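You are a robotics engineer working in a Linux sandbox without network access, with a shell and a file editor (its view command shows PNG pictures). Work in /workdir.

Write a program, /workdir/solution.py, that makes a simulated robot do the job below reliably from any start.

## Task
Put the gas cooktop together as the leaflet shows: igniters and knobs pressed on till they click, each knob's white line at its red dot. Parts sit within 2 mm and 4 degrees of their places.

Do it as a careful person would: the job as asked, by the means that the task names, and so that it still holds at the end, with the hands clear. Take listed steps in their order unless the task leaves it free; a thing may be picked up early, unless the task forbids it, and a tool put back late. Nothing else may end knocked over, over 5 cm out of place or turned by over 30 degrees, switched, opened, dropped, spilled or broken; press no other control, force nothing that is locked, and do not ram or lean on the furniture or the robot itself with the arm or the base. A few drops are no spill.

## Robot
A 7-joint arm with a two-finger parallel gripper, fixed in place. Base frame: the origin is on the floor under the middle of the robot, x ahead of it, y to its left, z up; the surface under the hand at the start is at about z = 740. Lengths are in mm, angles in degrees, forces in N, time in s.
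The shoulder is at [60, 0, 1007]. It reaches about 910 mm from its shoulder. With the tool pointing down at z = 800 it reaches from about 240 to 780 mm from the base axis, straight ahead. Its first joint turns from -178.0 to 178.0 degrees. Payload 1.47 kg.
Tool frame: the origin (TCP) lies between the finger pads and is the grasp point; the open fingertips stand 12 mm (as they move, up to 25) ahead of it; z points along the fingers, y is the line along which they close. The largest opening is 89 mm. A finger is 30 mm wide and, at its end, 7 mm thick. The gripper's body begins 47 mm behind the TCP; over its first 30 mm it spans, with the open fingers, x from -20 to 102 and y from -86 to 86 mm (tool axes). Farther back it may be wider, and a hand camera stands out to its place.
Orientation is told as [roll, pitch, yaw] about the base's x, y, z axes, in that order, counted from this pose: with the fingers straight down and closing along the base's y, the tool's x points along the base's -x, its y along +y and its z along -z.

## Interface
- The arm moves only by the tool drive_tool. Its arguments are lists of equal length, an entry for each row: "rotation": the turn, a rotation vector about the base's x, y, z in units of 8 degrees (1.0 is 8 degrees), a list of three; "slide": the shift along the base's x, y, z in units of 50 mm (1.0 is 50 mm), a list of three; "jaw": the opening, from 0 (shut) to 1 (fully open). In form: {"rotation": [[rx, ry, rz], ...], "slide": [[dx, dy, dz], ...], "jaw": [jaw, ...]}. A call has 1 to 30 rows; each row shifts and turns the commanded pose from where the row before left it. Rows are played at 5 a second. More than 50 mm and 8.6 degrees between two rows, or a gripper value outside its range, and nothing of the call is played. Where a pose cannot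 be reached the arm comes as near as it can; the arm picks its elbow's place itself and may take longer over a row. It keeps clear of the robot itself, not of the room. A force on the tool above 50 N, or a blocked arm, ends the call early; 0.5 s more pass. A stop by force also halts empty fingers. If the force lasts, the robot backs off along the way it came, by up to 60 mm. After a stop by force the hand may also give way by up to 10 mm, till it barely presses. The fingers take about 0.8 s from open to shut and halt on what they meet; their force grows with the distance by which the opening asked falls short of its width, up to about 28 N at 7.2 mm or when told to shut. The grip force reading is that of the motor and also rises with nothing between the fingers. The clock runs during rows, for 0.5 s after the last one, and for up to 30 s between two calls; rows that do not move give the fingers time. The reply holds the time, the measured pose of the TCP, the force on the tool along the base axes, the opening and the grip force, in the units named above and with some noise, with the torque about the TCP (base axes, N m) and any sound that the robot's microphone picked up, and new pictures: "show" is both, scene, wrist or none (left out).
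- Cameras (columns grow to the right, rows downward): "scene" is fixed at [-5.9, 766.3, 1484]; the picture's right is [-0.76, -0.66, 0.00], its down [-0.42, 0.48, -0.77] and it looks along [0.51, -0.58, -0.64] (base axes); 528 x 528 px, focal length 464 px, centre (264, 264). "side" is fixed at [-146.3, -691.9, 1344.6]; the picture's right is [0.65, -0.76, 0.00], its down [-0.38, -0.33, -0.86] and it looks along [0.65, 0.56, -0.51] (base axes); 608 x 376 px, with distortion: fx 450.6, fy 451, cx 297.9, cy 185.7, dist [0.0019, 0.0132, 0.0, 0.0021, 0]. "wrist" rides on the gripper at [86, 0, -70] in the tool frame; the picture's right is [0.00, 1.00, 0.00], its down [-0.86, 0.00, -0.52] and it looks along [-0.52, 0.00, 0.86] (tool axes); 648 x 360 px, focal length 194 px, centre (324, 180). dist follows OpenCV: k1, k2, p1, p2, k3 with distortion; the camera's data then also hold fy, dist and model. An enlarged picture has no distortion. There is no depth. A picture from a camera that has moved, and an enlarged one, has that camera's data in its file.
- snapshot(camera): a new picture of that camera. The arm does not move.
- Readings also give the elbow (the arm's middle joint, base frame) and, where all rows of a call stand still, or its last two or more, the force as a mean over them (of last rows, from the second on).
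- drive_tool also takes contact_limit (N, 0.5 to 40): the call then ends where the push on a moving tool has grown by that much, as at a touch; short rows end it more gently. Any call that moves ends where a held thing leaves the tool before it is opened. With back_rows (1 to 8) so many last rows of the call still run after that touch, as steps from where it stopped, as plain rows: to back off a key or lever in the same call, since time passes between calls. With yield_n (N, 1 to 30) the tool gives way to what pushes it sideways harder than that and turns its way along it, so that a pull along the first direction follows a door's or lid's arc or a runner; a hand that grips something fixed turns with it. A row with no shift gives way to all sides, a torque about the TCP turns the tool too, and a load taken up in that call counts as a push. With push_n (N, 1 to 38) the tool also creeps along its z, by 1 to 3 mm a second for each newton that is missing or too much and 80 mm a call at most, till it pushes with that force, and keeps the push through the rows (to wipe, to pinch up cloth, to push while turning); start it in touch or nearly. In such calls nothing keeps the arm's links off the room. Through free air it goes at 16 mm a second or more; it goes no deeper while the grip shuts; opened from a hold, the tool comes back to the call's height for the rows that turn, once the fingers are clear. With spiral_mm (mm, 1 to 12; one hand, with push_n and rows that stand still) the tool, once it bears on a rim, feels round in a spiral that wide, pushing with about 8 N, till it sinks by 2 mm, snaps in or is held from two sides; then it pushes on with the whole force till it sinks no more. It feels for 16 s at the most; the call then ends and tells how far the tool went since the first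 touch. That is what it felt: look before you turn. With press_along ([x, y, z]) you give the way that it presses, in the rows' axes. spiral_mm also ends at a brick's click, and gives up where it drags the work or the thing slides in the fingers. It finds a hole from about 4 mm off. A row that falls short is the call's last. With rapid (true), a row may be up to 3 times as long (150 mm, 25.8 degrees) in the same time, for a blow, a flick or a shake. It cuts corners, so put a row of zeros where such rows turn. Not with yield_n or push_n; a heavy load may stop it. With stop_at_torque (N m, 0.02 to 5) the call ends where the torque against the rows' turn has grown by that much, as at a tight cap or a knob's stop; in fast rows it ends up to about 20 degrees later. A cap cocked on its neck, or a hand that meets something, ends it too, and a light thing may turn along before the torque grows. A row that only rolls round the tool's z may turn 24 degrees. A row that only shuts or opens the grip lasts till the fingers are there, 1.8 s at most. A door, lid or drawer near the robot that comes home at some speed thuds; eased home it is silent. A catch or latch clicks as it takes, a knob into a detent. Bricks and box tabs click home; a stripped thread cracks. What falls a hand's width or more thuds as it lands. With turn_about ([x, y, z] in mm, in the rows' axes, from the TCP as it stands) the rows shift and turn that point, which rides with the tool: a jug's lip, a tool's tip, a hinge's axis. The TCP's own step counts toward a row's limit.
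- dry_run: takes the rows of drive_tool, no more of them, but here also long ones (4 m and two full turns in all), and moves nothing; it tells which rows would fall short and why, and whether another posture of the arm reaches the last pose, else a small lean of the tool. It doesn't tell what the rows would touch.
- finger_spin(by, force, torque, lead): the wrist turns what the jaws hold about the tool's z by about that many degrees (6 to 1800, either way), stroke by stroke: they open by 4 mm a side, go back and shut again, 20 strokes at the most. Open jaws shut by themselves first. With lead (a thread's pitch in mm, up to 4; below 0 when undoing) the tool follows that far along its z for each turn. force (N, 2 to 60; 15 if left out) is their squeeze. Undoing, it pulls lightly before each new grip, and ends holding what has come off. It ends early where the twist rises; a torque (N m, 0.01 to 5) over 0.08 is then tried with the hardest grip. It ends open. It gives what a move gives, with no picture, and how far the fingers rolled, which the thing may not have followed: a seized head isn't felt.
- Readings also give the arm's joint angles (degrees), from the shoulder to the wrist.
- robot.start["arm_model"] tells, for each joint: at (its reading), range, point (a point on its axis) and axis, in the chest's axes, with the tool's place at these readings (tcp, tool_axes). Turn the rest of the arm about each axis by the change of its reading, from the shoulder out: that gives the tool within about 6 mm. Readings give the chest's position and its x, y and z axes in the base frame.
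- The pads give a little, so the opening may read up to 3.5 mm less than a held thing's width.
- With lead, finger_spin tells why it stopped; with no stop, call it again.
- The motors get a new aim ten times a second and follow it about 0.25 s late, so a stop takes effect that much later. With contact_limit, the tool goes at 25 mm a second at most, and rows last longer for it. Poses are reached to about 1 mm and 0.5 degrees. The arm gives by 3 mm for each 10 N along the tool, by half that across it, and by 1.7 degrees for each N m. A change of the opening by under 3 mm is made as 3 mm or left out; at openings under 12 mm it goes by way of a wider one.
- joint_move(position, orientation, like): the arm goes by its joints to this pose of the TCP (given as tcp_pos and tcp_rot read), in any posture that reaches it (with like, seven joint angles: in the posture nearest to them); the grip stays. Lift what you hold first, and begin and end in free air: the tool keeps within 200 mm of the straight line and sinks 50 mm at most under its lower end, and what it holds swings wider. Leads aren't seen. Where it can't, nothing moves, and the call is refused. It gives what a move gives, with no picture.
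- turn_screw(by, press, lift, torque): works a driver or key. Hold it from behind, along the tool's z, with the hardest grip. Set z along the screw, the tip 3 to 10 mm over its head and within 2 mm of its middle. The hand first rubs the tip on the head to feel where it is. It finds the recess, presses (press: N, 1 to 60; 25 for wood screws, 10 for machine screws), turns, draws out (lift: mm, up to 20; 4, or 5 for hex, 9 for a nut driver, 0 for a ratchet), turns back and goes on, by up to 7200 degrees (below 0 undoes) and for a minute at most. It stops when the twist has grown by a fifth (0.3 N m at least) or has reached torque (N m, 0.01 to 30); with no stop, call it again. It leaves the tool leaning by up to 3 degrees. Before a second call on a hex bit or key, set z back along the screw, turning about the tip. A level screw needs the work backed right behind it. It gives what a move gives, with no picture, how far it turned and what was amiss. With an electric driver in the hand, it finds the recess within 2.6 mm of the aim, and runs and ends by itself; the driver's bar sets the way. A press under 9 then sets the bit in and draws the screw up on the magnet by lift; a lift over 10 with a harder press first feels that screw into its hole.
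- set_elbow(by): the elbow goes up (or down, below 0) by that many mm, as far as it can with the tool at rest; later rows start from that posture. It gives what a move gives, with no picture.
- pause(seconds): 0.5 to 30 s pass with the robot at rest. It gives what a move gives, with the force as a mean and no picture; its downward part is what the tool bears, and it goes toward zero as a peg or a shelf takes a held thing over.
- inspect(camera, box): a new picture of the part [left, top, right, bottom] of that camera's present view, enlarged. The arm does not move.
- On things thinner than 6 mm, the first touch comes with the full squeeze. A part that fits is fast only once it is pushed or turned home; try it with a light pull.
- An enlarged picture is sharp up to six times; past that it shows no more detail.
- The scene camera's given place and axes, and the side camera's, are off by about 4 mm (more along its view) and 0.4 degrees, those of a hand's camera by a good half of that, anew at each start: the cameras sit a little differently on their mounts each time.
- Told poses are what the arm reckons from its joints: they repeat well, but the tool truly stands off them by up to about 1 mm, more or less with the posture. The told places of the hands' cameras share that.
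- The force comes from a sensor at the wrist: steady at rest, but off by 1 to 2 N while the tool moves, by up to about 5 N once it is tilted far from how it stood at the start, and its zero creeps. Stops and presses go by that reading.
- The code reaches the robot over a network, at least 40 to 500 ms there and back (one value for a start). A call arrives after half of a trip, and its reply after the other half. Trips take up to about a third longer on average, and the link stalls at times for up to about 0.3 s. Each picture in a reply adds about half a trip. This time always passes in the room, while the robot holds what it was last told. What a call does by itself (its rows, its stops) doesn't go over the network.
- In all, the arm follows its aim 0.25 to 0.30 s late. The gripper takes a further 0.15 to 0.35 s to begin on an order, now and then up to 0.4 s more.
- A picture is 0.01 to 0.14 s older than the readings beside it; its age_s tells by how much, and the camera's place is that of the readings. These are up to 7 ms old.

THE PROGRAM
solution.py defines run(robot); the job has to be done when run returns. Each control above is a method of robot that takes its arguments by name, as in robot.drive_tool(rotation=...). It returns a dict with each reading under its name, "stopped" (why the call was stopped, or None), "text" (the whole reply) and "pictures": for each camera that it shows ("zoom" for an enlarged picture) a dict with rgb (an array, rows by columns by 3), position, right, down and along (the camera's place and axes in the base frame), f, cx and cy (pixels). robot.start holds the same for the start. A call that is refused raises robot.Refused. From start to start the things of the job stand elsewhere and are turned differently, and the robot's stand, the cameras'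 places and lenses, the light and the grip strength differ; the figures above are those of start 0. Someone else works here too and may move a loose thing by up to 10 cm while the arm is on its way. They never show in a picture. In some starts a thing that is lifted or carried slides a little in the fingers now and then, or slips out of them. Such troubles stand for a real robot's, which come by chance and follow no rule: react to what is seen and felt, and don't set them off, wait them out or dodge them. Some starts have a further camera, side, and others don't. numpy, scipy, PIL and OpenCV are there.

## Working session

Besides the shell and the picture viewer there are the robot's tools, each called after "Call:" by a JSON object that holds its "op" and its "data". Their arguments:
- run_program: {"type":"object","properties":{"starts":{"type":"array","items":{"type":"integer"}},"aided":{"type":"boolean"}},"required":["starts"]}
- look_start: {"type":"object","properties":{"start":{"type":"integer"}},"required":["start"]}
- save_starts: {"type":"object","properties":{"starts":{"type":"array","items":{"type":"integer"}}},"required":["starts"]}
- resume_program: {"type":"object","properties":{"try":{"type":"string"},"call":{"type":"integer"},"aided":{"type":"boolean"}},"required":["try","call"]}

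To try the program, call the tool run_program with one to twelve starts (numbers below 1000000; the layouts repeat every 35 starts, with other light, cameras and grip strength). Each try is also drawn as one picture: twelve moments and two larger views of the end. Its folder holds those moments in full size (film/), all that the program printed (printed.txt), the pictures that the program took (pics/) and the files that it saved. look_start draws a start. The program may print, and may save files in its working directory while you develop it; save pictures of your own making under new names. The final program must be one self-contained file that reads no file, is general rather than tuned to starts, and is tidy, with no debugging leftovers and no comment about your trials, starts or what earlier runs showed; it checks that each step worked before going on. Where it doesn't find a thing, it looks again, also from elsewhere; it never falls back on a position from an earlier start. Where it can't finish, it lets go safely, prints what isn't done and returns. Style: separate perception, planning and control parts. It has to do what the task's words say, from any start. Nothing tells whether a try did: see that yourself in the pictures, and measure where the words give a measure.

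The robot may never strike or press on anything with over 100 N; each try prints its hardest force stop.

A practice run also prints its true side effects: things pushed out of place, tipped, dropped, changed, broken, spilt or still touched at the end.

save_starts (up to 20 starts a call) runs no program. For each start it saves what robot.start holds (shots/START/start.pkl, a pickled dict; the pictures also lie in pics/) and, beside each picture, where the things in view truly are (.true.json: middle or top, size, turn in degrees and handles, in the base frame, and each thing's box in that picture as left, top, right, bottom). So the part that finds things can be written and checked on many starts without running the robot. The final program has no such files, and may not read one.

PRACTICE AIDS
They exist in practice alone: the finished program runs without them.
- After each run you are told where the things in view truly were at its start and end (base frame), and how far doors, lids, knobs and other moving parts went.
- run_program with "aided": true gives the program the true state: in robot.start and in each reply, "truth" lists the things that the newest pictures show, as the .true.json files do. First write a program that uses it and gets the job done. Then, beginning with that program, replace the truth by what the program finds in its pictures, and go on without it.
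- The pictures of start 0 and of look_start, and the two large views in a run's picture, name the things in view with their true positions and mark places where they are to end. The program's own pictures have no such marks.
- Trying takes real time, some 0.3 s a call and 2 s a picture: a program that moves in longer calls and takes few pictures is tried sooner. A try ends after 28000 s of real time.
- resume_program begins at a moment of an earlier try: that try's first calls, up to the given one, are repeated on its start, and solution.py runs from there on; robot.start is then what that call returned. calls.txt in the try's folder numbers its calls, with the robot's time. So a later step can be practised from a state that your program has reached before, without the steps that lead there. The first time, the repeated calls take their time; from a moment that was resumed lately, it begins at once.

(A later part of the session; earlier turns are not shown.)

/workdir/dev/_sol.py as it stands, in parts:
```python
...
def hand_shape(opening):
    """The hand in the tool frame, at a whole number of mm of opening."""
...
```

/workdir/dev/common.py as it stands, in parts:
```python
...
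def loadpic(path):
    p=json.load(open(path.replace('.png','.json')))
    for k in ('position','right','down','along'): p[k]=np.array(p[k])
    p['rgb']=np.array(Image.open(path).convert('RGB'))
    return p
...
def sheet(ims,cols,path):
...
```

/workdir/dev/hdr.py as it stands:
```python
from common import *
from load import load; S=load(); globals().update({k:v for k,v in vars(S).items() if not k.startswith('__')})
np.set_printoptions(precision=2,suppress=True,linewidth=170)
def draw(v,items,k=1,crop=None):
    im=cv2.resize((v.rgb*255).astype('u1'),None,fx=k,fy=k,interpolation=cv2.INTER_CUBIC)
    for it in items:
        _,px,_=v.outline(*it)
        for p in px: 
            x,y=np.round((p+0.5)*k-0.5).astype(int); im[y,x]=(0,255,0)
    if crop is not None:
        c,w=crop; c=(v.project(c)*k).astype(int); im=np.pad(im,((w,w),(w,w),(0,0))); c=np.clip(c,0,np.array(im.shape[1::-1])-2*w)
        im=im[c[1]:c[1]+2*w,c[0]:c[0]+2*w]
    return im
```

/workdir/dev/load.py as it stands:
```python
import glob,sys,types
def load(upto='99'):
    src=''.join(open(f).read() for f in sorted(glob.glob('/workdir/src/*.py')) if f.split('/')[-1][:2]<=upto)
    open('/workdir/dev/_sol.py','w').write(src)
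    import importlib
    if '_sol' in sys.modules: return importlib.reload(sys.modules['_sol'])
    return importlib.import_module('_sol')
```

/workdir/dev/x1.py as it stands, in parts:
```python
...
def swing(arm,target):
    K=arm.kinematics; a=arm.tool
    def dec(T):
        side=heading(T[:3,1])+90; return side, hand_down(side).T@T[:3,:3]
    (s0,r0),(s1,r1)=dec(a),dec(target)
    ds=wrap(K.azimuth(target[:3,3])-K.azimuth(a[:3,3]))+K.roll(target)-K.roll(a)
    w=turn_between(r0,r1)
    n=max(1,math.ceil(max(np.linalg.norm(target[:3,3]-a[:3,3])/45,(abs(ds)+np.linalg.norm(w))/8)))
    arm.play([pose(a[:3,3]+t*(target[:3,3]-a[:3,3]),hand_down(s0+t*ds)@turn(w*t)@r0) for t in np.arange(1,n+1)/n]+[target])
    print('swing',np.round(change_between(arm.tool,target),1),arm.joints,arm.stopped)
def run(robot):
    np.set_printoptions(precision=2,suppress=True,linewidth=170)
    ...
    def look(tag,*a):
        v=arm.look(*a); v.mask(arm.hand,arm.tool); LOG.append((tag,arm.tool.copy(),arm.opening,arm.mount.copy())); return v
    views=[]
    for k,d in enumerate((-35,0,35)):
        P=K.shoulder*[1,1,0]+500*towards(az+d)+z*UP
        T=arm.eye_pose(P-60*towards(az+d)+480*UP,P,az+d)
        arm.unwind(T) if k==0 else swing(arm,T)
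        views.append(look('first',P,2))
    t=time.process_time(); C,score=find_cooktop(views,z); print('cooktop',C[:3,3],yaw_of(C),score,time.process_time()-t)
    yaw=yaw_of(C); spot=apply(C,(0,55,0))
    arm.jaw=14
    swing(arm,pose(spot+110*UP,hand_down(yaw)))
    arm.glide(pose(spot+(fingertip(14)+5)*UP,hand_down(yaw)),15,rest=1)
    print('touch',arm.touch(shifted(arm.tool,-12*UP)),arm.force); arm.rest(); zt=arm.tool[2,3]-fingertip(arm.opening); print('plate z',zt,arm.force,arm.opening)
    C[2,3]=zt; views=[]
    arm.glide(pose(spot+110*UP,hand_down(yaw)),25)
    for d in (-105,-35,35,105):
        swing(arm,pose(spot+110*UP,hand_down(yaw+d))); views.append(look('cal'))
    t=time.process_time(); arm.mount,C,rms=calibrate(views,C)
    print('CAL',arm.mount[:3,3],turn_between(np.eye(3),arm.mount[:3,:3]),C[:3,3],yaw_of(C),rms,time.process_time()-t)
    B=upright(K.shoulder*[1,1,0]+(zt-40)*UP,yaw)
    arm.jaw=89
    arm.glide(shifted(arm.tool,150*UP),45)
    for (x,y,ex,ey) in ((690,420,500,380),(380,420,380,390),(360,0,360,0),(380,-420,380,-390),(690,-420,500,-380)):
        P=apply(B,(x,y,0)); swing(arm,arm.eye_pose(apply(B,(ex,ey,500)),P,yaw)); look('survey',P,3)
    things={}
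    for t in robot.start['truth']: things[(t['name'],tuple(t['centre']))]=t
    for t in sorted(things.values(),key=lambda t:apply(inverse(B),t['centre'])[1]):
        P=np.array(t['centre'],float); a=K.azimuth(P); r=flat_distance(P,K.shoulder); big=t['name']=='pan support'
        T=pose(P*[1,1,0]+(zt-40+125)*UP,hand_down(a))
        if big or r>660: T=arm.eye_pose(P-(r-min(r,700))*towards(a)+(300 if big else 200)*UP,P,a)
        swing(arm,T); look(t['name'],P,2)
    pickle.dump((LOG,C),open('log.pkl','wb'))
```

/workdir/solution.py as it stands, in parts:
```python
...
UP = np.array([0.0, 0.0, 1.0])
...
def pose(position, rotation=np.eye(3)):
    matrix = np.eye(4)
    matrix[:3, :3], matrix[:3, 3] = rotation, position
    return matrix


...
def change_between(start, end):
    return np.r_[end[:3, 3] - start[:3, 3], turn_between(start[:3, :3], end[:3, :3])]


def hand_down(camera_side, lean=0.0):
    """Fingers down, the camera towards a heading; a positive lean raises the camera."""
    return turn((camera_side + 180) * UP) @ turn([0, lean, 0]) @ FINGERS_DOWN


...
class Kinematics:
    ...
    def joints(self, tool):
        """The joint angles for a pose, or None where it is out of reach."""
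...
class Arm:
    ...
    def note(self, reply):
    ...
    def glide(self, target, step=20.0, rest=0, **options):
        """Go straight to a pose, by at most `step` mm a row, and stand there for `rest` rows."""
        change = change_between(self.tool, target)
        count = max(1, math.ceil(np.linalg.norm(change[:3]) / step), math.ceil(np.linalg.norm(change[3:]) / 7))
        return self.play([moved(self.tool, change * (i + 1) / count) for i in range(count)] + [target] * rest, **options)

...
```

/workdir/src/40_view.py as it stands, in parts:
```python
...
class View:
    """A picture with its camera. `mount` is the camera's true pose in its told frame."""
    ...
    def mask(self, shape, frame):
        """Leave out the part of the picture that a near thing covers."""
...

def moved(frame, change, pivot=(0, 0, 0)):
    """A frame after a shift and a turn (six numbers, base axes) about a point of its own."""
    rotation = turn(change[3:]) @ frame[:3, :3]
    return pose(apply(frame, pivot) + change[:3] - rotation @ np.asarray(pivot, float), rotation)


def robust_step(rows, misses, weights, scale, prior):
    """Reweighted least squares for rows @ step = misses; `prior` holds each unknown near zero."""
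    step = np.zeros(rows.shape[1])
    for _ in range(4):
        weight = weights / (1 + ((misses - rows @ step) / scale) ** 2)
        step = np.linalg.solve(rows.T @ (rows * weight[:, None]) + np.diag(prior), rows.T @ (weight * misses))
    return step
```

Call:
{"op": "run_program", "data": {"starts": [0,4], "aided": true}}

```text
start 0: the program ran to its end; ended at 101 s after 62 calls; force stops 0; side effects: none; picture: runs/009_start0/film.png
truly, at the start (base frame, mm): large burner base middle [473.0, 380.0, 749.0], turned -119.0 degrees; large burner crown middle [464.0, 528.0, 749.0], turned -164.0 degrees; large burner cap middle [361.0, 513.0, 747.0], turned -141.0 degrees; pan support middle [701.0, 439.0, 766.0], turned -6.0 degrees; knob seal middle [388.0, -149.0, 744.0], turned 103.0 degrees; knob collar middle [380.0, 6.0, 745.0], turned 168.0 degrees; small burner base middle [483.0, -366.0, 749.0], turned 165.0 degrees; small burner crown middle [596.0, -382.0, 749.0], turned -91.0 degrees; small burner cap middle [382.0, -449.0, 747.0], turned 179.0 degrees; pan support middle [783.0, -391.0, 766.0], turned -47.0 degrees; knob seal middle [392.0, 196.0, 744.0], turned -81.0 degrees; knob collar middle [369.0, -253.0, 745.0], turned 128.0 degrees; igniter middle [331.0, 174.0, 744.0], turned -79.0 degrees; burner knob middle [353.0, 377.0, 753.0], turned 28.0 degrees; igniter middle [396.0, 107.0, 744.0], turned 97.0 degrees; burner knob middle [386.0, 266.0, 753.0], turned 172.0 degrees
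truly, at the end (base frame, mm): large burner base middle [473.0, 380.0, 749.0], turned -119.0 degrees; large burner crown middle [464.0, 528.0, 749.0], turned -164.0 degrees; large burner cap middle [361.0, 513.0, 747.0], turned -141.0 degrees; pan support middle [701.0, 439.0, 766.0], turned -6.0 degrees; knob seal middle [388.0, -149.0, 744.0], turned 103.0 degrees; knob collar middle [380.0, 6.0, 745.0], turned 168.0 degrees; small burner base middle [483.0, -366.0, 749.0], turned 165.0 degrees; small burner crown middle [596.0, -382.0, 749.0], turned -91.0 degrees; small burner cap middle [382.0, -449.0, 747.0], turned 179.0 degrees; pan support middle [783.0, -391.0, 766.0], turned -47.0 degrees; knob seal middle [392.0, 196.0, 744.0], turned -81.0 degrees; knob collar middle [369.0, -253.0, 745.0], turned 128.0 degrees; igniter middle [331.0, 174.0, 744.0], turned -79.0 degrees; burner knob middle [353.0, 377.0, 753.0], turned 28.0 degrees; burner knob middle [386.0, 266.0, 753.0], turned 172.0 degrees
6191959380370341 0.9231466293334961 2.162464345
swing [-0.2  0.2  0.4 -0.   0.2 -0. ] [-15.9  15.4  28.2 113.   -9.   53.5  16.7] None
touch True [0.  0.2 0.6]
plate z 780.2801055313969 [0.  0.1 0.2] 13.6
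swing [-1.2  0.3  0.5 -0.2  0.1 -0.2] [ -3.6  14.4  15.  112.7  -4.4  53.4 118.2] None
swing [ 0.2  0.1 -0.5  0.1  0.1  0.1] [-12.9  15.1  25.1 112.8  -8.   53.7  51.2] None
swing [-0.1 -0.6 -0.2  0.1  0.2 -0.2] [-19.8  16.1  32.7 112.8 -10.8  53.9 -17. ] None
swing [-0.4  1.1 -0.2  0.1  0.   0.4] [-29.9  18.6  43.8 112.4 -15.8  55.  -83.1] None
CAL [ 0.84 -0.54 -0.53] [-0.05 -0.11 -0.04] [569.63  40.86 780.28] 0.16859436239038894 0.11368212807857184 0.21318749199999987
swing [-1.  -0.8 -0.5 -0.2 -0.2 -0.2] [-14.1  11.9  68.   96.  -48.4  60.1  68.7] None
swing [ 1.  -0.2  0.2 -0.   0.1 -0.2] [-16.4  -9.9  67.5  96.   -6.1  75.8  52.4] None
swing [-0.7  0.9 -0.   0.1  0.   0.2] [ -4.9 -48.4   2.5 132.4   2.7  76.8  -2.9] None
swing [ 0.1  0.  -0.3  0.2  0.   0.2] [ -4.1  -4.8 -50.8  95.4  12.1  76.6 -56.7] None
swing [-0.4 -0.2  1.  -0.1 -0.1 -0.3] [ -3.3   7.5 -47.   96.6  42.5  57.  -66.2] None
swing [ 0.7  0.5  0.4  0.1 -0.3  0.2] [-10.9  32.1 -50.8 104.3  28.8  57.7 -18.8] None
swing [-0.1  0.2  0.1 -0.  -0.1  0.1] [  2.6  25.1 -31.2 107.7  42.5  11.9 -31.7] None
swing [ 0.   0.1  0.3 -0.   0.3  0. ] [-12.8  48.7 -36.5  70.8  28.8  69.2 -14.3] None
swing [ 0.4 -0.3 -0.1 -0.1 -0.  -0.4] [ -2.3  30.8 -45.2 102.9  25.7  57.2 -17.3] None
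swing [-0.3 -0.5 -0.1  0.   0.2  0.2] [ 16.5  -8.3 -55.6 140.3  -9.6  44.6   7.5] None
swing [ 0.1 -0.5 -0.5  0.4 -0.1 -0.1] [ 21.3 -17.  -45.7 147.5 -17.5  45.8  13.6] None
swing [ 0.1  0.5 -0.  -0.2 -0.4  0.2] [ 33.  -23.6 -33.  154.7 -17.   47.   13.2] None
swing [ 0.2 -0.6  0.3 -0.2  0.5  0.1] [ 44.3 -15.4 -26.9 149.7 -10.   44.1   7.9] None
swing [-0.1  0.7  0.2  0.3 -0.4 -0.1] [ 52.8 -20.8 -20.8 154.6 -10.1  46.    7.6] None
swing [-0.4  0.6  0.5 -0.1  0.   0.1] [ 53.8  -7.8 -23.3 143.2  -4.2  44.    3.1] None
swing [ 0.9 -0.4 -0.6 -0.1  0.1  0. ] [ 57.9  -1.1 -18.5 136.2  -0.5  44.7   0.5] None
swing [ 0.1 -0.1  0.4 -0.1  0.1 -0.3] [ 62.7   9.2 -10.8 123.9   2.3  47.   -1.9] None
swing [-0.6  0.6 -0.1  0.1 -0.1  0.3] [ 57.3  24.4 -16.8 103.2   8.5  53.8  -5.5] None
swing [-0.2  0.2  0.3  0.2  0.   0. ] [ 50.6  20.1 -17.1 107.2  13.6  20.4  -9.7] None
swing [ 0.6 -0.9 -0.5 -0.2  0.1  0.2] [67.2 29.8 -9.1 93.9  5.4 56.6 -3.1] None
swing [-0.1  0.1  0.9 -0.1  0.1 -0.4] [ 62.2  23.   -9.9 114.    8.8  24.3  -6.7] None

start 4: the program ran to its end; ended at 79 s after 62 calls; force stops 0; side effects: none; picture: runs/009_start4/film.png
truly, at the start (base frame, mm): large burner base middle [75.0, 602.0, 749.0], turned -57.0 degrees; large burner crown middle [-101.0, 642.0, 749.0], turned 93.0 degrees; large burner cap middle [-28.0, 542.0, 747.0], turned 66.0 degrees; pan support middle [177.0, 798.0, 766.0], turned 82.0 degrees; knob seal middle [290.0, 210.0, 744.0], turned -45.0 degrees; knob collar middle [349.0, 179.0, 745.0], turned -75.0 degrees; small burner base middle [483.0, 82.0, 749.0], turned -121.0 degrees; small burner crown middle [529.0, -50.0, 749.0], turned 156.0 degrees; small burner cap middle [592.0, 148.0, 747.0], turned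 143.0 degrees; pan support middle [780.0, 329.0, 766.0], turned 50.0 degrees; knob seal middle [245.0, 316.0, 744.0], turned -46.0 degrees; knob collar middle [601.0, -9.0, 745.0], turned 161.0 degrees; igniter middle [125.0, 351.0, 744.0], turned 102.0 degrees; burner knob middle [43.0, 475.0, 753.0], turned -58.0 degrees; igniter middle [234.0, 276.0, 744.0], turned -64.0 degrees; burner knob middle [70.0, 409.0, 753.0], turned 95.0 degrees
truly, at the end (base frame, mm): large burner base middle [75.0, 602.0, 749.0], turned -57.0 degrees; large burner crown middle [-101.0, 642.0, 749.0], turned 93.0 degrees; large burner cap middle [-28.0, 542.0, 747.0], turned 66.0 degrees; pan support middle [177.0, 798.0, 766.0], turned 82.0 degrees; knob seal middle [290.0, 210.0, 744.0], turned -45.0 degrees; knob collar middle [349.0, 179.0, 745.0], turned -75.0 degrees; small burner base middle [483.0, 82.0, 749.0], turned -121.0 degrees; small burner crown middle [529.0, -50.0, 749.0], turned 156.0 degrees; small burner cap middle [592.0, 148.0, 747.0], turned 143.0 degrees; pan support middle [780.0, 329.0, 766.0], turned 50.0 degrees; knob seal middle [245.0, 316.0, 744.0], turned -46.0 degrees; knob collar middle [601.0, -9.0, 745.0], turned 161.0 degrees; igniter middle [125.0, 351.0, 744.0], turned 102.0 degrees; burner knob middle [43.0, 475.0, 753.0], turned -58.0 degrees; igniter middle [234.0, 276.0, 744.0], turned -64.0 degrees; burner knob middle [70.0, 409.0, 753.0], turned 95.0 degrees
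52 2.288872612
swing [-0.5 -1.   1.8 -0.   0.1  0.1] [ 74.7  18.4 -16.5 107.6   6.1  54.8  10.5] None
touch True [-0.1 -0.1  0.5]
plate z 779.2711224418763 [-0.2  0.   0.2] 14.1
swing [-0.9  0.   0.4  0.   0.  -0.2] [ 85.6  19.9 -28.9 107.2  11.5  55.7 111.4] None
swing [ 0.2  0.  -0.2  0.1  0.1 -0. ] [ 75.3  18.3 -17.1 107.5   6.3  55.2  45.2] None
swing [ 0.6  0.2  0.1  0.2 -0.   0.2] [ 67.5  17.8  -8.5 107.4   3.1  55.2 -22.4] None
swing [-0.6  0.2 -0.1  0.2  0.1 -0.2] [ 60.5  17.7  -0.9 107.4   0.1  55.1 -90.8] None
CAL [-1.39 -0.43 -6.34] [ 0.11  0.37 -0.42] [373.98 431.14 779.27] 45.499564439502656 0.11757053160805438 0.2719831450000001
swing [ 0.3 -1.4 -0.8  0.   0.1 -0.2] [ 75.6   5.2  17.2  97.1 -37.4  54.4  62.9] None
swing [0.5 0.  0.4 0.  0.1 0.3] [ 78.9  -3.3  23.   95.4 -15.1  77.4  59. ] None
swing [ 0.1 -0.1  0.3 -0.1 -0.  -0.3] [ 75.7 -51.6 -16.2 131.7 -18.6  80.2  18.1] None
swing [ 0.3 -0.1  0.8  0.2 -0.2 -0. ] [ 91.6 -42.6 -70.3  93.4 -32.   83.6 -26.2] None
swing [-0.4 -1.   0.2 -0.1 -0.   0.1] [108.9 -48.  -81.   96.9 -35.3  53.6 -18.7] None
swing [ 0.6  0.9 -0.5  0.   0.1 -0.2] [ 124.5  -38.5 -115.2  106.6  -39.8   61.4   26. ] None
swing [-0.1 -0.7  0.2  0.2  0.2  0.3] [ 103.3  -28.3 -104.3  123.5  -34.8   54.2   25.5] None
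swing [-0.6  0.5 -0.1 -0.2 -0.2 -0.3] [ 151.   -36.6 -118.4  103.5  -60.6   30.4   38.6] None
swing [ 0.4  0.3 -0.4  0.1  0.1 -0.1] [ 142.8  -40.7 -115.6  103.6  -41.3   63.    26.6] None
swing [-0.1 -0.6  0.4  0.2 -0.1 -0.3] [106.1 -24.4 -92.1 132.2 -32.1  51.6  23.8] None
swing [ 0.   0.7 -0.1  0.2 -0.2  0.6] [ 93.  -31.6 -61.3 149.7 -35.3  52.8  27.8] None
swing [ 0.3 -0.4 -0.4 -0.2  0.1 -0.4] [ 95.9 -36.5 -54.6 155.1 -36.6  54.   28.1] None
swing [-0.6  0.  -0.2 -0.1 -0.   0.4] [110.2 -30.2 -53.4 152.8 -31.3  50.7  24.5] None
swing [-0.1  0.2 -0.   0.1 -0.1 -0.1] [119.  -20.3 -59.3 145.9 -23.9  47.5  18.4] None
swing [ 0.9 -0.1  0.8  0.1  0.2 -0.1] [131.6 -19.6 -52.1 147.9 -21.7  46.7  16.8] None
swing [-0.3  0.2 -0.3 -0.1 -0.3 -0. ] [143.1  -4.9 -54.5 138.5  -5.3  44.4   3.9] None
swing [-0.7 -0.1 -0.  -0.   0.1  0. ] [143.3  14.3 -53.1 124.   15.2  48.3 -11.1] None
swing [ 0.3  0.8  0.6  0.1 -0.   0.1] [113.2  34.9 -31.1  91.2  20.1  59.6 -12.2] None
swing [ 0.3 -0.3 -0.4 -0.2 -0.2  0. ] [120.5  23.  -23.8 106.6  11.7  52.6  -7.9] None
swing [-1.  -0.4 -0.5  0.2  0.1 -0. ] [104.6  22.4 -23.6 108.1  26.7  13.8 -19.9] None
swing [ 0.6 -0.4 -0.  -0.4  0.2  0.2] [120.9  23.3 -17.4 114.1  14.   24.6  -9.7] None
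```

```bash
cd /workdir && python - <<'EOF'
s=open('src/40_view.py').read()
i=s.index('def moved('); j=s.index('def robust_step')
rs=s[j:]
open('src/40_view.py','w').write(s[:i])
f=open('src/42_fit.py').read()
open('src/42_fit.py','w').write(rs.rstrip()+'\n\n\n'+f if 'def robust_step' not in f else f)
EOF
head -20 src/42_fit.py; ls runs/009_start4/pics | tr '\n' ' ' | cut -c1-400; cd dev; cat > data.py <<'EOF'
from hdr import *
import os
def rundata(path):
    LOG,C=pickle.load(open(path+'/log.pkl','rb'))
    fs=[f for f in sorted(glob.glob(path+'/pics/*.png')) if not os.path.basename(f).startswith('000')]
    assert len(fs)==len(LOG),(len(fs),len(LOG))
    out=[]
    for f,(tag,tool,w,mount) in zip(fs,LOG):
        v=View(loadpic(f),mount); v.mask(hand_shape(round(w)),tool); v.tag=tag; v.tool=tool; v.file=f; out.append(v)
    return out,C
def u8(v,m=True): 
    im=(v.rgb*255).astype('u1')
    if m: 
        e=cv2.Canny((v.masked*255).astype('u1'),50,100)>0; im[e]=(255,0,255)
    return im
EOF
python -c "
from data import *
V,C=rundata('../runs/009_start4')
sheet([u8(v) for v in V[1:2]+V[4:5]+V[7:14]+V[18:21]],3,'../pics/a.png')"
```

```text
def robust_step(rows, misses, weights, scale, prior):
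    """Reweighted least squares for rows @ step = misses; `prior` holds each unknown near zero."""
    step = np.zeros(rows.shape[1])
    for _ in range(4):
        weight = weights / (1 + ((misses - rows @ step) / scale) ** 2)
        step = np.linalg.solve(rows.T @ (rows * weight[:, None]) + np.diag(prior), rows.T @ (weight * misses))
    return step


SLIDE, SLIDE_TURN, ANYWHERE = (0, 1), (0, 1, 5), (0, 1, 2, 3, 4, 5)


def edge_match(views, shape, frame, in_front=()):
    """The share of a shape's visible edges that the pictures confirm (0 to 1)."""
    scores = []
    for view in views:
        _, pixels, normals = view.outline(shape, frame, in_front)
        scores.append(np.max([view.edge_score(pixels + k * normals, normals) for k in (-0.7, 0, 0.7)], axis=0))
    scores = np.concatenate(scores)
    return float(scores.sum() / (len(scores) + 5))
000_scene.json 000_scene.png 000_side.json 000_side.png 000_wrist.json 000_wrist.png 002_zoom.json 002_zoom.png 004_zoom.json 004_zoom.png 007_zoom.json 007_zoom.png 017_wrist.json 017_wrist.png 019_wrist.json 019_wrist.png 022_wrist.json 022_wrist.png 024_wrist.json 024_wrist.png 028_zoom.json 028_zoom.png 031_zoom.json 031_zoom.png 033_zoom.json 033_zoom.png 036_zoom.json 036_zoom.png 038_zoom.j
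```

View /workdir/pics/a.png

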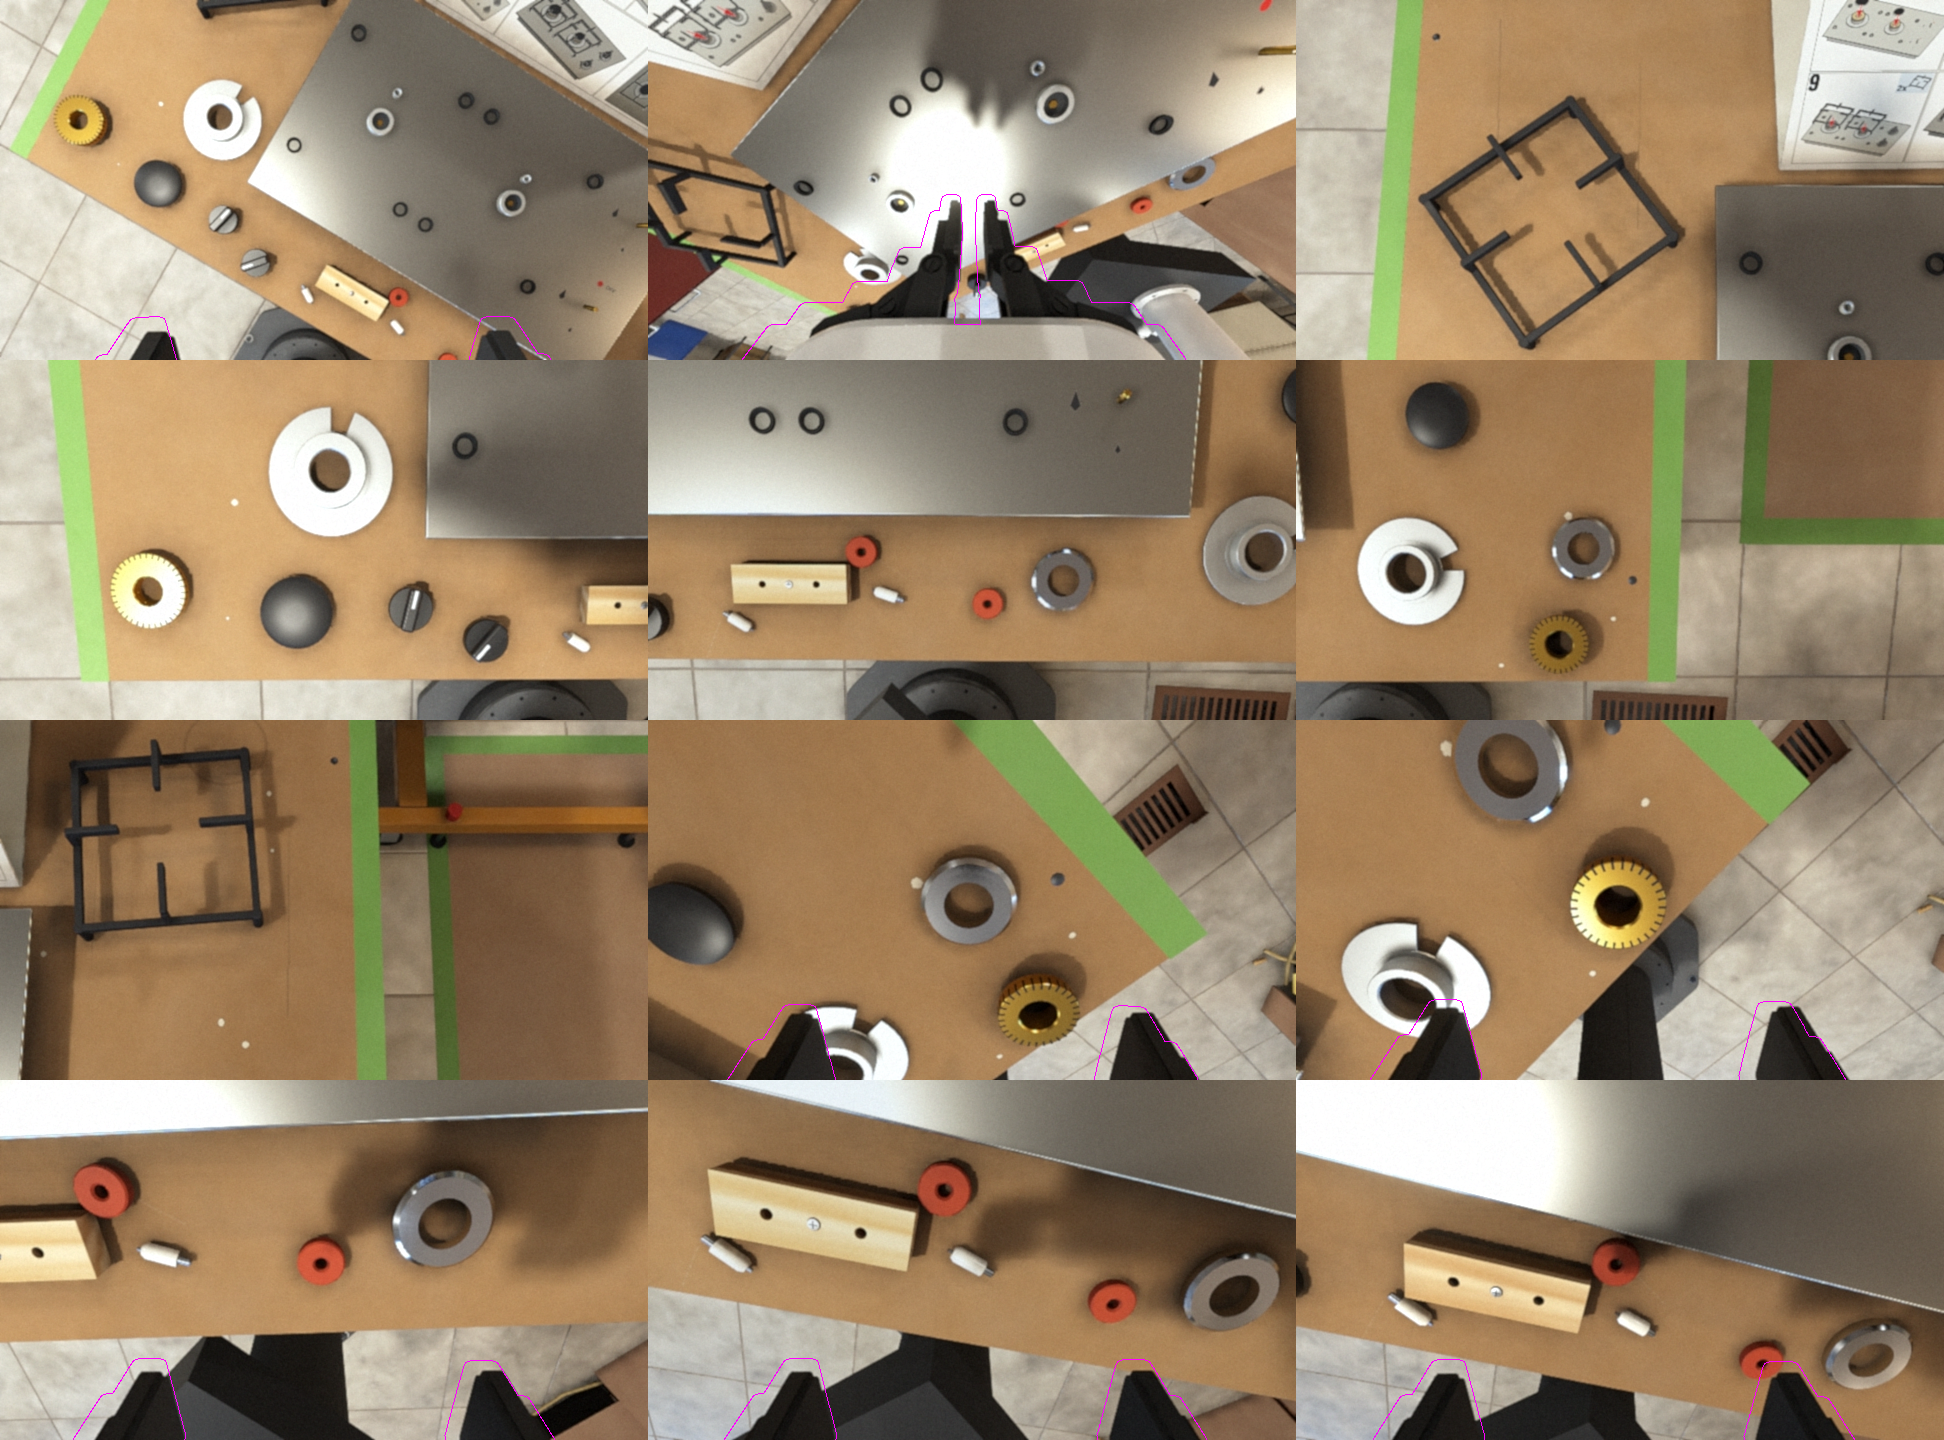

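```bash
cd /workdir && python - <<'EOF'
s=open('dev/x1.py').read()
s=s.replace("    print('swing',np.round(change_between(arm.tool,target),1),arm.joints,arm.stopped)\n","""    if abs(arm.joints[2])>20:
        q=arm.joints.copy(); arm.note(arm.robot.set_elbow(by=300)); say('elbow',q,arm.joints,np.round(change_between(arm.tool,target),1))
OUT=[]
def say(*a): OUT.append(' '.join(map(str,a)))
""")
s=s.replace("print('cooktop'","say('cooktop'").replace("print('touch'","say('touch'").replace("print('plate z'","say('plate z'")
s=s.replace("    pickle.dump(","    open('out.txt','w').write('\\n'.join(OUT))\n    pickle.dump(")
s=s.replace("    for d in (-105,-35,35,105):","""    T=pose(spot+110*UP,hand_down(yaw))
    for k in range(5):
        arm.glide(T,8,rest=1); say('settle',change_between(arm.tool,T))
    for d in (-105,-35,35,105):""")
open('dev/x1.py','w').write(s)
EOF
cat src/*.py dev/x1.py > solution.py
```

```text
(no output)
```

Call:
{"op": "run_program", "data": {"starts": [5,8,10,17,19,23,26,32], "aided": true}}

```text
start 5: the program ran to its end; ended at 104 s after 90 calls; force stops 0; side effects: none; picture: runs/010_start5/film.png
truly, at the start (base frame, mm): large burner base middle [54.0, 617.0, 749.0], turned -3.0 degrees; large burner crown middle [-52.0, 700.0, 749.0], turned -106.0 degrees; large burner cap middle [-89.0, 579.0, 747.0], turned 13.0 degrees; pan support middle [174.0, 776.0, 766.0], turned 64.0 degrees; knob seal middle [451.0, 87.0, 744.0], turned -116.0 degrees; knob collar middle [527.0, 34.0, 745.0], turned 128.0 degrees; small burner base middle [570.0, 153.0, 749.0], turned -37.0 degrees; small burner crown middle [624.0, -30.0, 749.0], turned -84.0 degrees; small burner cap middle [650.0, 77.0, 747.0],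 turned -128.0 degrees; pan support middle [761.0, 251.0, 766.0], turned 52.0 degrees; knob seal middle [284.0, 199.0, 744.0], turned -178.0 degrees; knob collar middle [372.0, 160.0, 745.0], turned 159.0 degrees; igniter middle [220.0, 265.0, 744.0], turned 116.0 degrees; burner knob middle [5.0, 508.0, 753.0], turned -75.0 degrees; igniter middle [200.0, 323.0, 765.0], turned -45.0 degrees; burner knob middle [108.0, 432.0, 753.0], turned -165.0 degrees
truly, at the end (base frame, mm): large burner base middle [54.0, 617.0, 749.0], turned -3.0 degrees; large burner crown middle [-52.0, 700.0, 749.0], turned -106.0 degrees; large burner cap middle [-89.0, 579.0, 747.0], turned 13.0 degrees; pan support middle [174.0, 776.0, 766.0], turned 64.0 degrees; knob seal middle [451.0, 87.0, 744.0], turned -116.0 degrees; knob collar middle [527.0, 34.0, 745.0], turned 128.0 degrees; small burner base middle [570.0, 153.0, 749.0], turned -37.0 degrees; small burner crown middle [624.0, -30.0, 749.0], turned -84.0 degrees; small burner cap middle [650.0, 77.0, 747.0], turned -128.0 degrees; pan support middle [761.0, 251.0, 766.0], turned 52.0 degrees; knob seal middle [284.0, 199.0, 744.0], turned -178.0 degrees; knob collar middle [372.0, 160.0, 745.0], turned 159.0 degrees; igniter middle [220.0, 265.0, 744.0], turned 116.0 degrees; burner knob middle [5.0, 508.0, 753.0], turned -75.0 degrees; igniter middle [200.0, 323.0, 765.0], turned -45.0 degrees; burner knob middle [108.0, 432.0, 753.0], turned -165.0 degrees
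CAL [-0.29  2.38 -4.09] [ 0.08  0.14 -0.43] [374.08 431.62 779.87] 45.47584775583432 0.131463008364627 0.28381752900000023

start 8: the program ran to its end; ended at 106 s after 81 calls; force stops 0; side effects: none; picture: runs/010_start8/film.png
truly, at the start (base frame, mm): large burner base middle [115.0, 550.0, 749.0], turned -92.0 degrees; large burner crown middle [53.0, 669.0, 749.0], turned -117.0 degrees; large burner cap middle [-7.0, 493.0, 747.0], turned -148.0 degrees; pan support middle [319.0, 807.0, 766.0], turned 174.0 degrees; knob seal middle [312.0, 170.0, 744.0], turned -158.0 degrees; knob collar middle [417.0, 108.0, 745.0], turned -43.0 degrees; small burner base middle [603.0, 44.0, 749.0], turned -42.0 degrees; small burner crown middle [764.0, 17.0, 749.0], turned 154.0 degrees; small burner cap middle [612.0, -116.0, 747.0], turned -135.0 degrees; pan support middle [864.0, 216.0, 766.0], turned 7.0 degrees; knob seal middle [340.0, 208.0, 744.0], turned -144.0 degrees; knob collar middle [551.0, -39.0, 745.0], turned -110.0 degrees; igniter middle [242.0, 192.0, 744.0], turned -48.0 degrees; burner knob middle [67.0, 432.0, 753.0], turned -154.0 degrees; igniter middle [271.0, 252.0, 765.0], turned -45.0 degrees; burner knob middle [213.0, 328.0, 753.0], turned -17.0 degrees
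truly, at the end (base frame, mm): large burner base middle [115.0, 550.0, 749.0], turned -92.0 degrees; large burner crown middle [53.0, 669.0, 749.0], turned -117.0 degrees; large burner cap middle [-7.0, 493.0, 747.0], turned -148.0 degrees; pan support middle [319.0, 807.0, 766.0], turned 174.0 degrees; knob seal middle [312.0, 170.0, 744.0], turned -158.0 degrees; knob collar middle [417.0, 108.0, 745.0], turned -43.0 degrees; small burner base middle [603.0, 44.0, 749.0], turned -42.0 degrees; small burner crown middle [764.0, 17.0, 749.0], turned 154.0 degrees; small burner cap middle [612.0, -116.0, 747.0], turned -135.0 degrees; pan support middle [864.0, 216.0, 766.0], turned 7.0 degrees; knob seal middle [340.0, 208.0, 744.0], turned -144.0 degrees; knob collar middle [551.0, -39.0, 745.0], turned -110.0 degrees; igniter middle [242.0, 192.0, 744.0], turned -48.0 degrees; burner knob middle [67.0, 432.0, 753.0], turned -154.0 degrees; igniter middle [271.0, 252.0, 765.0], turned -45.0 degrees; burner knob middle [213.0, 328.0, 753.0], turned -17.0 degrees
CAL [-1.56  1.96 -0.71] [-0.26  0.14 -0.18] [445.93 361.   779.27] 45.499238596805014 0.1592561791487765 0.2521914970000001

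start 10: the program ran to its end; ended at 110 s after 79 calls; force stops 0; side effects: none; picture: runs/010_start10/film.png
truly, at the start (base frame, mm): large burner base middle [576.0, 411.0, 749.0], turned -104.0 degrees; large burner crown middle [437.0, 397.0, 749.0], turned -5.0 degrees; large burner cap middle [422.0, 494.0, 747.0], turned -134.0 degrees; pan support middle [753.0, 415.0, 766.0], turned 9.0 degrees; knob seal middle [402.0, -266.0, 744.0], turned 41.0 degrees; knob collar middle [374.0, -128.0, 745.0], turned -63.0 degrees; small burner base middle [587.0, -287.0, 749.0], turned -67.0 degrees; small burner crown middle [573.0, -408.0, 749.0], turned 101.0 degrees; small burner cap middle [389.0, -360.0, 747.0], turned 34.0 degrees; pan support middle [769.0, -369.0, 766.0], turned -97.0 degrees; knob seal middle [360.0, 43.0, 744.0], turned 89.0 degrees; knob collar middle [334.0, -216.0, 745.0], turned 75.0 degrees; igniter middle [370.0, 132.0, 765.0], turned -90.0 degrees; burner knob middle [378.0, 288.0, 753.0], turned 166.0 degrees; igniter middle [370.0, 87.0, 765.0], turned -90.0 degrees; burner knob middle [348.0, 195.0, 753.0], turned -166.0 degrees
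truly, at the end (base frame, mm): large burner base middle [576.0, 411.0, 749.0], turned -104.0 degrees; large burner crown middle [437.0, 397.0, 749.0], turned -5.0 degrees; large burner cap middle [422.0, 494.0, 747.0], turned -134.0 degrees; pan support middle [753.0, 415.0, 766.0], turned 9.0 degrees; knob seal middle [402.0, -266.0, 744.0], turned 41.0 degrees; knob collar middle [374.0, -128.0, 745.0], turned -63.0 degrees; small burner base middle [587.0, -287.0, 749.0], turned -67.0 degrees; small burner crown middle [573.0, -408.0, 749.0], turned 101.0 degrees; small burner cap middle [389.0, -360.0, 747.0], turned 34.0 degrees; pan support middle [769.0, -369.0, 766.0], turned -97.0 degrees; knob seal middle [360.0, 43.0, 744.0], turned 89.0 degrees; knob collar middle [334.0, -216.0, 745.0], turned 75.0 degrees; igniter middle [370.0, 132.0, 765.0], turned -90.0 degrees; burner knob middle [378.0, 288.0, 753.0], turned 166.0 degrees; igniter middle [370.0, 87.0, 765.0], turned -90.0 degrees; burner knob middle [348.0, 195.0, 753.0], turned -166.0 degrees
CAL [ 2.42 -0.59  1.43] [-0.27 -0.52  0.72] [567.75  43.16 779.37] -0.8602259796511312 0.1379018839737997 0.2473339750000001

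start 17: the program ran to its end; ended at 107 s after 91 calls; force stops 0; side effects: none; picture: runs/010_start17/film.png
truly, at the start (base frame, mm): large burner base middle [645.0, -58.0, 749.0], turned -133.0 degrees; large burner crown middle [660.0, 109.0, 749.0], turned -9.0 degrees; large burner cap middle [472.0, 25.0, 747.0], turned 126.0 degrees; pan support middle [793.0, -219.0, 766.0], turned 133.0 degrees; knob seal middle [271.0, -228.0, 744.0], turned -31.0 degrees; knob collar middle [183.0, -333.0, 745.0], turned -59.0 degrees; small burner base middle [29.0, -526.0, 749.0], turned -60.0 degrees; small burner crown middle [43.0, -689.0, 749.0], turned -14.0 degrees; small burner cap middle [130.0, -611.0, 747.0], turned -1.0 degrees; pan support middle [296.0, -811.0, 766.0], turned 112.0 degrees; knob seal middle [240.0, -270.0, 744.0], turned 61.0 degrees; knob collar middle [69.0, -430.0, 745.0], turned 41.0 degrees; igniter middle [323.0, -236.0, 744.0], turned -162.0 degrees; burner knob middle [446.0, -59.0, 753.0], turned -20.0 degrees; igniter middle [301.0, -175.0, 744.0], turned 174.0 degrees; burner knob middle [410.0, -129.0, 753.0], turned 171.0 degrees
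truly, at the end (base frame, mm): large burner base middle [645.0, -58.0, 749.0], turned -133.0 degrees; large burner crown middle [660.0, 109.0, 749.0], turned -9.0 degrees; large burner cap middle [472.0, 25.0, 747.0], turned 126.0 degrees; pan support middle [793.0, -219.0, 766.0], turned 133.0 degrees; knob seal middle [271.0, -228.0, 744.0], turned -31.0 degrees; knob collar middle [183.0, -333.0, 745.0], turned -59.0 degrees; small burner base middle [29.0, -526.0, 749.0], turned -60.0 degrees; small burner crown middle [43.0, -689.0, 749.0], turned -14.0 degrees; small burner cap middle [130.0, -611.0, 747.0], turned -1.0 degrees; pan support middle [296.0, -811.0, 766.0], turned 112.0 degrees; knob seal middle [240.0, -270.0, 744.0], turned 61.0 degrees; knob collar middle [69.0, -430.0, 745.0], turned 41.0 degrees; igniter middle [323.0, -236.0, 744.0], turned -162.0 degrees; burner knob middle [446.0, -59.0, 753.0], turned -20.0 degrees; igniter middle [301.0, -175.0, 744.0], turned 174.0 degrees; burner knob middle [410.0, -129.0, 753.0], turned 171.0 degrees
CAL [ 1.27 -1.34  2.14] [-0.27 -0.15  0.07] [ 430.29 -373.82  779.77] -45.1990612705699 0.2427529820354083 0.2550532679999997

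start 19: the program ran to its end; ended at 99 s after 75 calls; force stops 0; side effects: none; picture: runs/010_start19/film.png
truly, at the start (base frame, mm): large burner base middle [196.0, 606.0, 749.0], turned 127.0 degrees; large burner crown middle [113.0, 689.0, 749.0], turned -138.0 degrees; large burner cap middle [147.0, 499.0, 747.0], turned 49.0 degrees; pan support middle [294.0, 756.0, 766.0], turned -50.0 degrees; knob seal middle [308.0, 230.0, 744.0], turned -46.0 degrees; knob collar middle [415.0, 114.0, 745.0], turned -113.0 degrees; small burner base middle [656.0, 60.0, 749.0], turned 14.0 degrees; small burner crown middle [581.0, -65.0, 749.0], turned -122.0 degrees; small burner cap middle [731.0, -55.0, 747.0], turned -71.0 degrees; pan support middle [837.0, 151.0, 766.0], turned 121.0 degrees; knob seal middle [369.0, 181.0, 744.0], turned -130.0 degrees; knob collar middle [478.0, 40.0, 745.0], turned -53.0 degrees; igniter middle [239.0, 284.0, 765.0], turned -45.0 degrees; burner knob middle [77.0, 441.0, 753.0], turned 165.0 degrees; igniter middle [210.0, 243.0, 744.0], turned 46.0 degrees; burner knob middle [179.0, 362.0, 753.0], turned -166.0 degrees
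truly, at the end (base frame, mm): large burner base middle [196.0, 606.0, 749.0], turned 127.0 degrees; large burner crown middle [113.0, 689.0, 749.0], turned -138.0 degrees; large burner cap middle [147.0, 499.0, 747.0], turned 49.0 degrees; pan support middle [294.0, 756.0, 766.0], turned -50.0 degrees; knob seal middle [308.0, 230.0, 744.0], turned -46.0 degrees; knob collar middle [415.0, 114.0, 745.0], turned -113.0 degrees; small burner base middle [656.0, 60.0, 749.0], turned 14.0 degrees; small burner crown middle [581.0, -65.0, 749.0], turned -122.0 degrees; small burner cap middle [731.0, -55.0, 747.0], turned -71.0 degrees; pan support middle [837.0, 151.0, 766.0], turned 121.0 degrees; knob seal middle [369.0, 181.0, 744.0], turned -130.0 degrees; knob collar middle [478.0, 40.0, 745.0], turned -53.0 degrees; igniter middle [239.0, 284.0, 765.0], turned -45.0 degrees; burner knob middle [77.0, 441.0, 753.0], turned 165.0 degrees; igniter middle [210.0, 243.0, 744.0], turned 46.0 degrees; burner knob middle [179.0, 362.0, 753.0], turned -166.0 degrees
CAL [ 0.56  2.08 -0.55] [ 0.01  0.12 -0.02] [442.74 362.93 779.37] 45.26006313909262 0.1337105028547674 0.22953085799999995

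start 23: the program ran to its end; ended at 108 s after 94 calls; force stops 0; side effects: none; picture: runs/010_start23/film.png
truly, at the start (base frame, mm): large burner base middle [166.0, 571.0, 749.0], turned -44.0 degrees; large burner crown middle [-6.0, 544.0, 749.0], turned -180.0 degrees; large burner cap middle [95.0, 660.0, 747.0], turned 102.0 degrees; pan support middle [311.0, 769.0, 766.0], turned -146.0 degrees; knob seal middle [275.0, 196.0, 744.0], turned 33.0 degrees; knob collar middle [337.0, 171.0, 745.0], turned -40.0 degrees; small burner base middle [661.0, 85.0, 749.0], turned -12.0 degrees; small burner crown middle [730.0, 5.0, 749.0], turned -131.0 degrees; small burner cap middle [590.0, -73.0, 747.0], turned -44.0 degrees; pan support middle [816.0, 198.0, 766.0], turned 128.0 degrees; knob seal middle [461.0, 66.0, 744.0], turned 38.0 degrees; knob collar middle [691.0, -109.0, 745.0], turned -142.0 degrees; igniter middle [227.0, 250.0, 744.0], turned 76.0 degrees; burner knob middle [150.0, 351.0, 753.0], turned 63.0 degrees; igniter middle [229.0, 209.0, 744.0], turned 159.0 degrees; burner knob middle [181.0, 300.0, 753.0], turned 133.0 degrees
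truly, at the end (base frame, mm): large burner base middle [166.0, 571.0, 749.0], turned -44.0 degrees; large burner crown middle [-6.0, 544.0, 749.0], turned -180.0 degrees; large burner cap middle [95.0, 660.0, 747.0], turned 102.0 degrees; pan support middle [311.0, 769.0, 766.0], turned -146.0 degrees; knob seal middle [275.0, 196.0, 744.0], turned 33.0 degrees; knob collar middle [337.0, 171.0, 745.0], turned -40.0 degrees; small burner base middle [661.0, 85.0, 749.0], turned -12.0 degrees; small burner crown middle [730.0, 5.0, 749.0], turned -131.0 degrees; small burner cap middle [590.0, -73.0, 747.0], turned -44.0 degrees; pan support middle [816.0, 198.0, 766.0], turned 128.0 degrees; knob seal middle [461.0, 66.0, 744.0], turned 38.0 degrees; knob collar middle [691.0, -109.0, 745.0], turned -142.0 degrees; igniter middle [227.0, 250.0, 744.0], turned 76.0 degrees; burner knob middle [150.0, 351.0, 753.0], turned 63.0 degrees; igniter middle [229.0, 209.0, 744.0], turned 159.0 degrees; burner knob middle [181.0, 300.0, 753.0], turned 133.0 degrees
CAL [-0.31 -0.39 -3.52] [-0.58 -0.42  0.6 ] [442.88 359.45 779.27] 44.01676667679831 0.1710711103520493 0.323123093

start 26: the program ran to its end; ended at 110 s after 78 calls; force stops 0; side effects: none; picture: runs/010_start26/film.png
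truly, at the start (base frame, mm): large burner base middle [503.0, 280.0, 749.0], turned -113.0 degrees; large burner crown middle [516.0, 406.0, 749.0], turned 156.0 degrees; large burner cap middle [349.0, 373.0, 747.0], turned 158.0 degrees; pan support middle [770.0, 327.0, 766.0], turned 139.0 degrees; knob seal middle [369.0, -98.0, 744.0], turned -62.0 degrees; knob collar middle [359.0, -208.0, 745.0], turned 10.0 degrees; small burner base middle [512.0, -437.0, 749.0], turned 59.0 degrees; small burner crown middle [486.0, -567.0, 749.0], turned -82.0 degrees; small burner cap middle [360.0, -471.0, 747.0], turned -164.0 degrees; pan support middle [699.0, -433.0, 766.0], turned -82.0 degrees; knob seal middle [322.0, 72.0, 744.0], turned -152.0 degrees; knob collar middle [355.0, -336.0, 745.0], turned -90.0 degrees; igniter middle [370.0, 32.0, 765.0], turned -90.0 degrees; burner knob middle [364.0, 192.0, 753.0], turned 162.0 degrees; igniter middle [334.0, -39.0, 744.0], turned 38.0 degrees; burner knob middle [388.0, 115.0, 753.0], turned -171.0 degrees
truly, at the end (base frame, mm): large burner base middle [503.0, 280.0, 749.0], turned -113.0 degrees; large burner crown middle [516.0, 406.0, 749.0], turned 156.0 degrees; large burner cap middle [349.0, 373.0, 747.0], turned 158.0 degrees; pan support middle [770.0, 327.0, 766.0], turned 139.0 degrees; knob seal middle [369.0, -98.0, 744.0], turned -62.0 degrees; knob collar middle [359.0, -208.0, 745.0], turned 10.0 degrees; small burner base middle [512.0, -437.0, 749.0], turned 59.0 degrees; small burner crown middle [486.0, -567.0, 749.0], turned -82.0 degrees; small burner cap middle [360.0, -471.0, 747.0], turned -164.0 degrees; pan support middle [699.0, -433.0, 766.0], turned -82.0 degrees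; knob seal middle [322.0, 72.0, 744.0], turned -152.0 degrees; knob collar middle [355.0, -336.0, 745.0], turned -90.0 degrees; igniter middle [370.0, 32.0, 765.0], turned -90.0 degrees; burner knob middle [364.0, 192.0, 753.0], turned 162.0 degrees; igniter middle [334.0, -39.0, 744.0], turned 38.0 degrees; burner knob middle [388.0, 115.0, 753.0], turned -171.0 degrees
CAL [-1.17  2.33  0.33] [-0.13  0.23 -0.35] [571.04 -56.59 779.27] 0.5592491136750715 0.08205863013700337 0.22223529499999994

start 32: the program ran to its end; ended at 107 s after 94 calls; force stops 0; side effects: none; picture: runs/010_start32/film.png
truly, at the start (base frame, mm): large burner base middle [141.0, 541.0, 749.0], turned -53.0 degrees; large burner crown middle [34.0, 463.0, 749.0], turned -44.0 degrees; large burner cap middle [177.0, 694.0, 747.0], turned 69.0 degrees; pan support middle [323.0, 793.0, 766.0], turned 19.0 degrees; knob seal middle [212.0, 250.0, 744.0], turned -41.0 degrees; knob collar middle [419.0, 113.0, 745.0], turned -118.0 degrees; small burner base middle [616.0, 57.0, 749.0], turned -36.0 degrees; small burner crown middle [669.0, -77.0, 749.0], turned -110.0 degrees; small burner cap middle [776.0, 101.0, 747.0], turned 46.0 degrees; pan support middle [855.0, 250.0, 766.0], turned 54.0 degrees; knob seal middle [374.0, 175.0, 744.0], turned 55.0 degrees; knob collar middle [309.0, 201.0, 745.0], turned -169.0 degrees; igniter middle [181.0, 376.0, 744.0], turned 70.0 degrees; burner knob middle [112.0, 394.0, 753.0], turned -172.0 degrees; igniter middle [254.0, 232.0, 744.0], turned 100.0 degrees; burner knob middle [151.0, 329.0, 753.0], turned 35.0 degrees
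truly, at the end (base frame, mm): large burner base middle [141.0, 541.0, 749.0], turned -53.0 degrees; large burner crown middle [34.0, 463.0, 749.0], turned -44.0 degrees; large burner cap middle [177.0, 694.0, 747.0], turned 69.0 degrees; pan support middle [323.0, 793.0, 766.0], turned 19.0 degrees; knob seal middle [212.0, 250.0, 744.0], turned -41.0 degrees; knob collar middle [419.0, 113.0, 745.0], turned -118.0 degrees; small burner base middle [616.0, 57.0, 749.0], turned -36.0 degrees; small burner crown middle [669.0, -77.0, 749.0], turned -110.0 degrees; small burner cap middle [776.0, 101.0, 747.0], turned 46.0 degrees; pan support middle [855.0, 250.0, 766.0], turned 54.0 degrees; knob seal middle [374.0, 175.0, 744.0], turned 55.0 degrees; knob collar middle [309.0, 201.0, 745.0], turned -169.0 degrees; igniter middle [181.0, 376.0, 744.0], turned 70.0 degrees; burner knob middle [112.0, 394.0, 753.0], turned -172.0 degrees; igniter middle [254.0, 232.0, 744.0], turned 100.0 degrees; burner knob middle [151.0, 329.0, 753.0], turned 35.0 degrees
CAL [-2.05 -0.98  0.66] [-0.23 -0.52  0.59] [445.05 362.92 779.18] 44.27438390899261 0.12177835567412672 0.25071091600000006
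```

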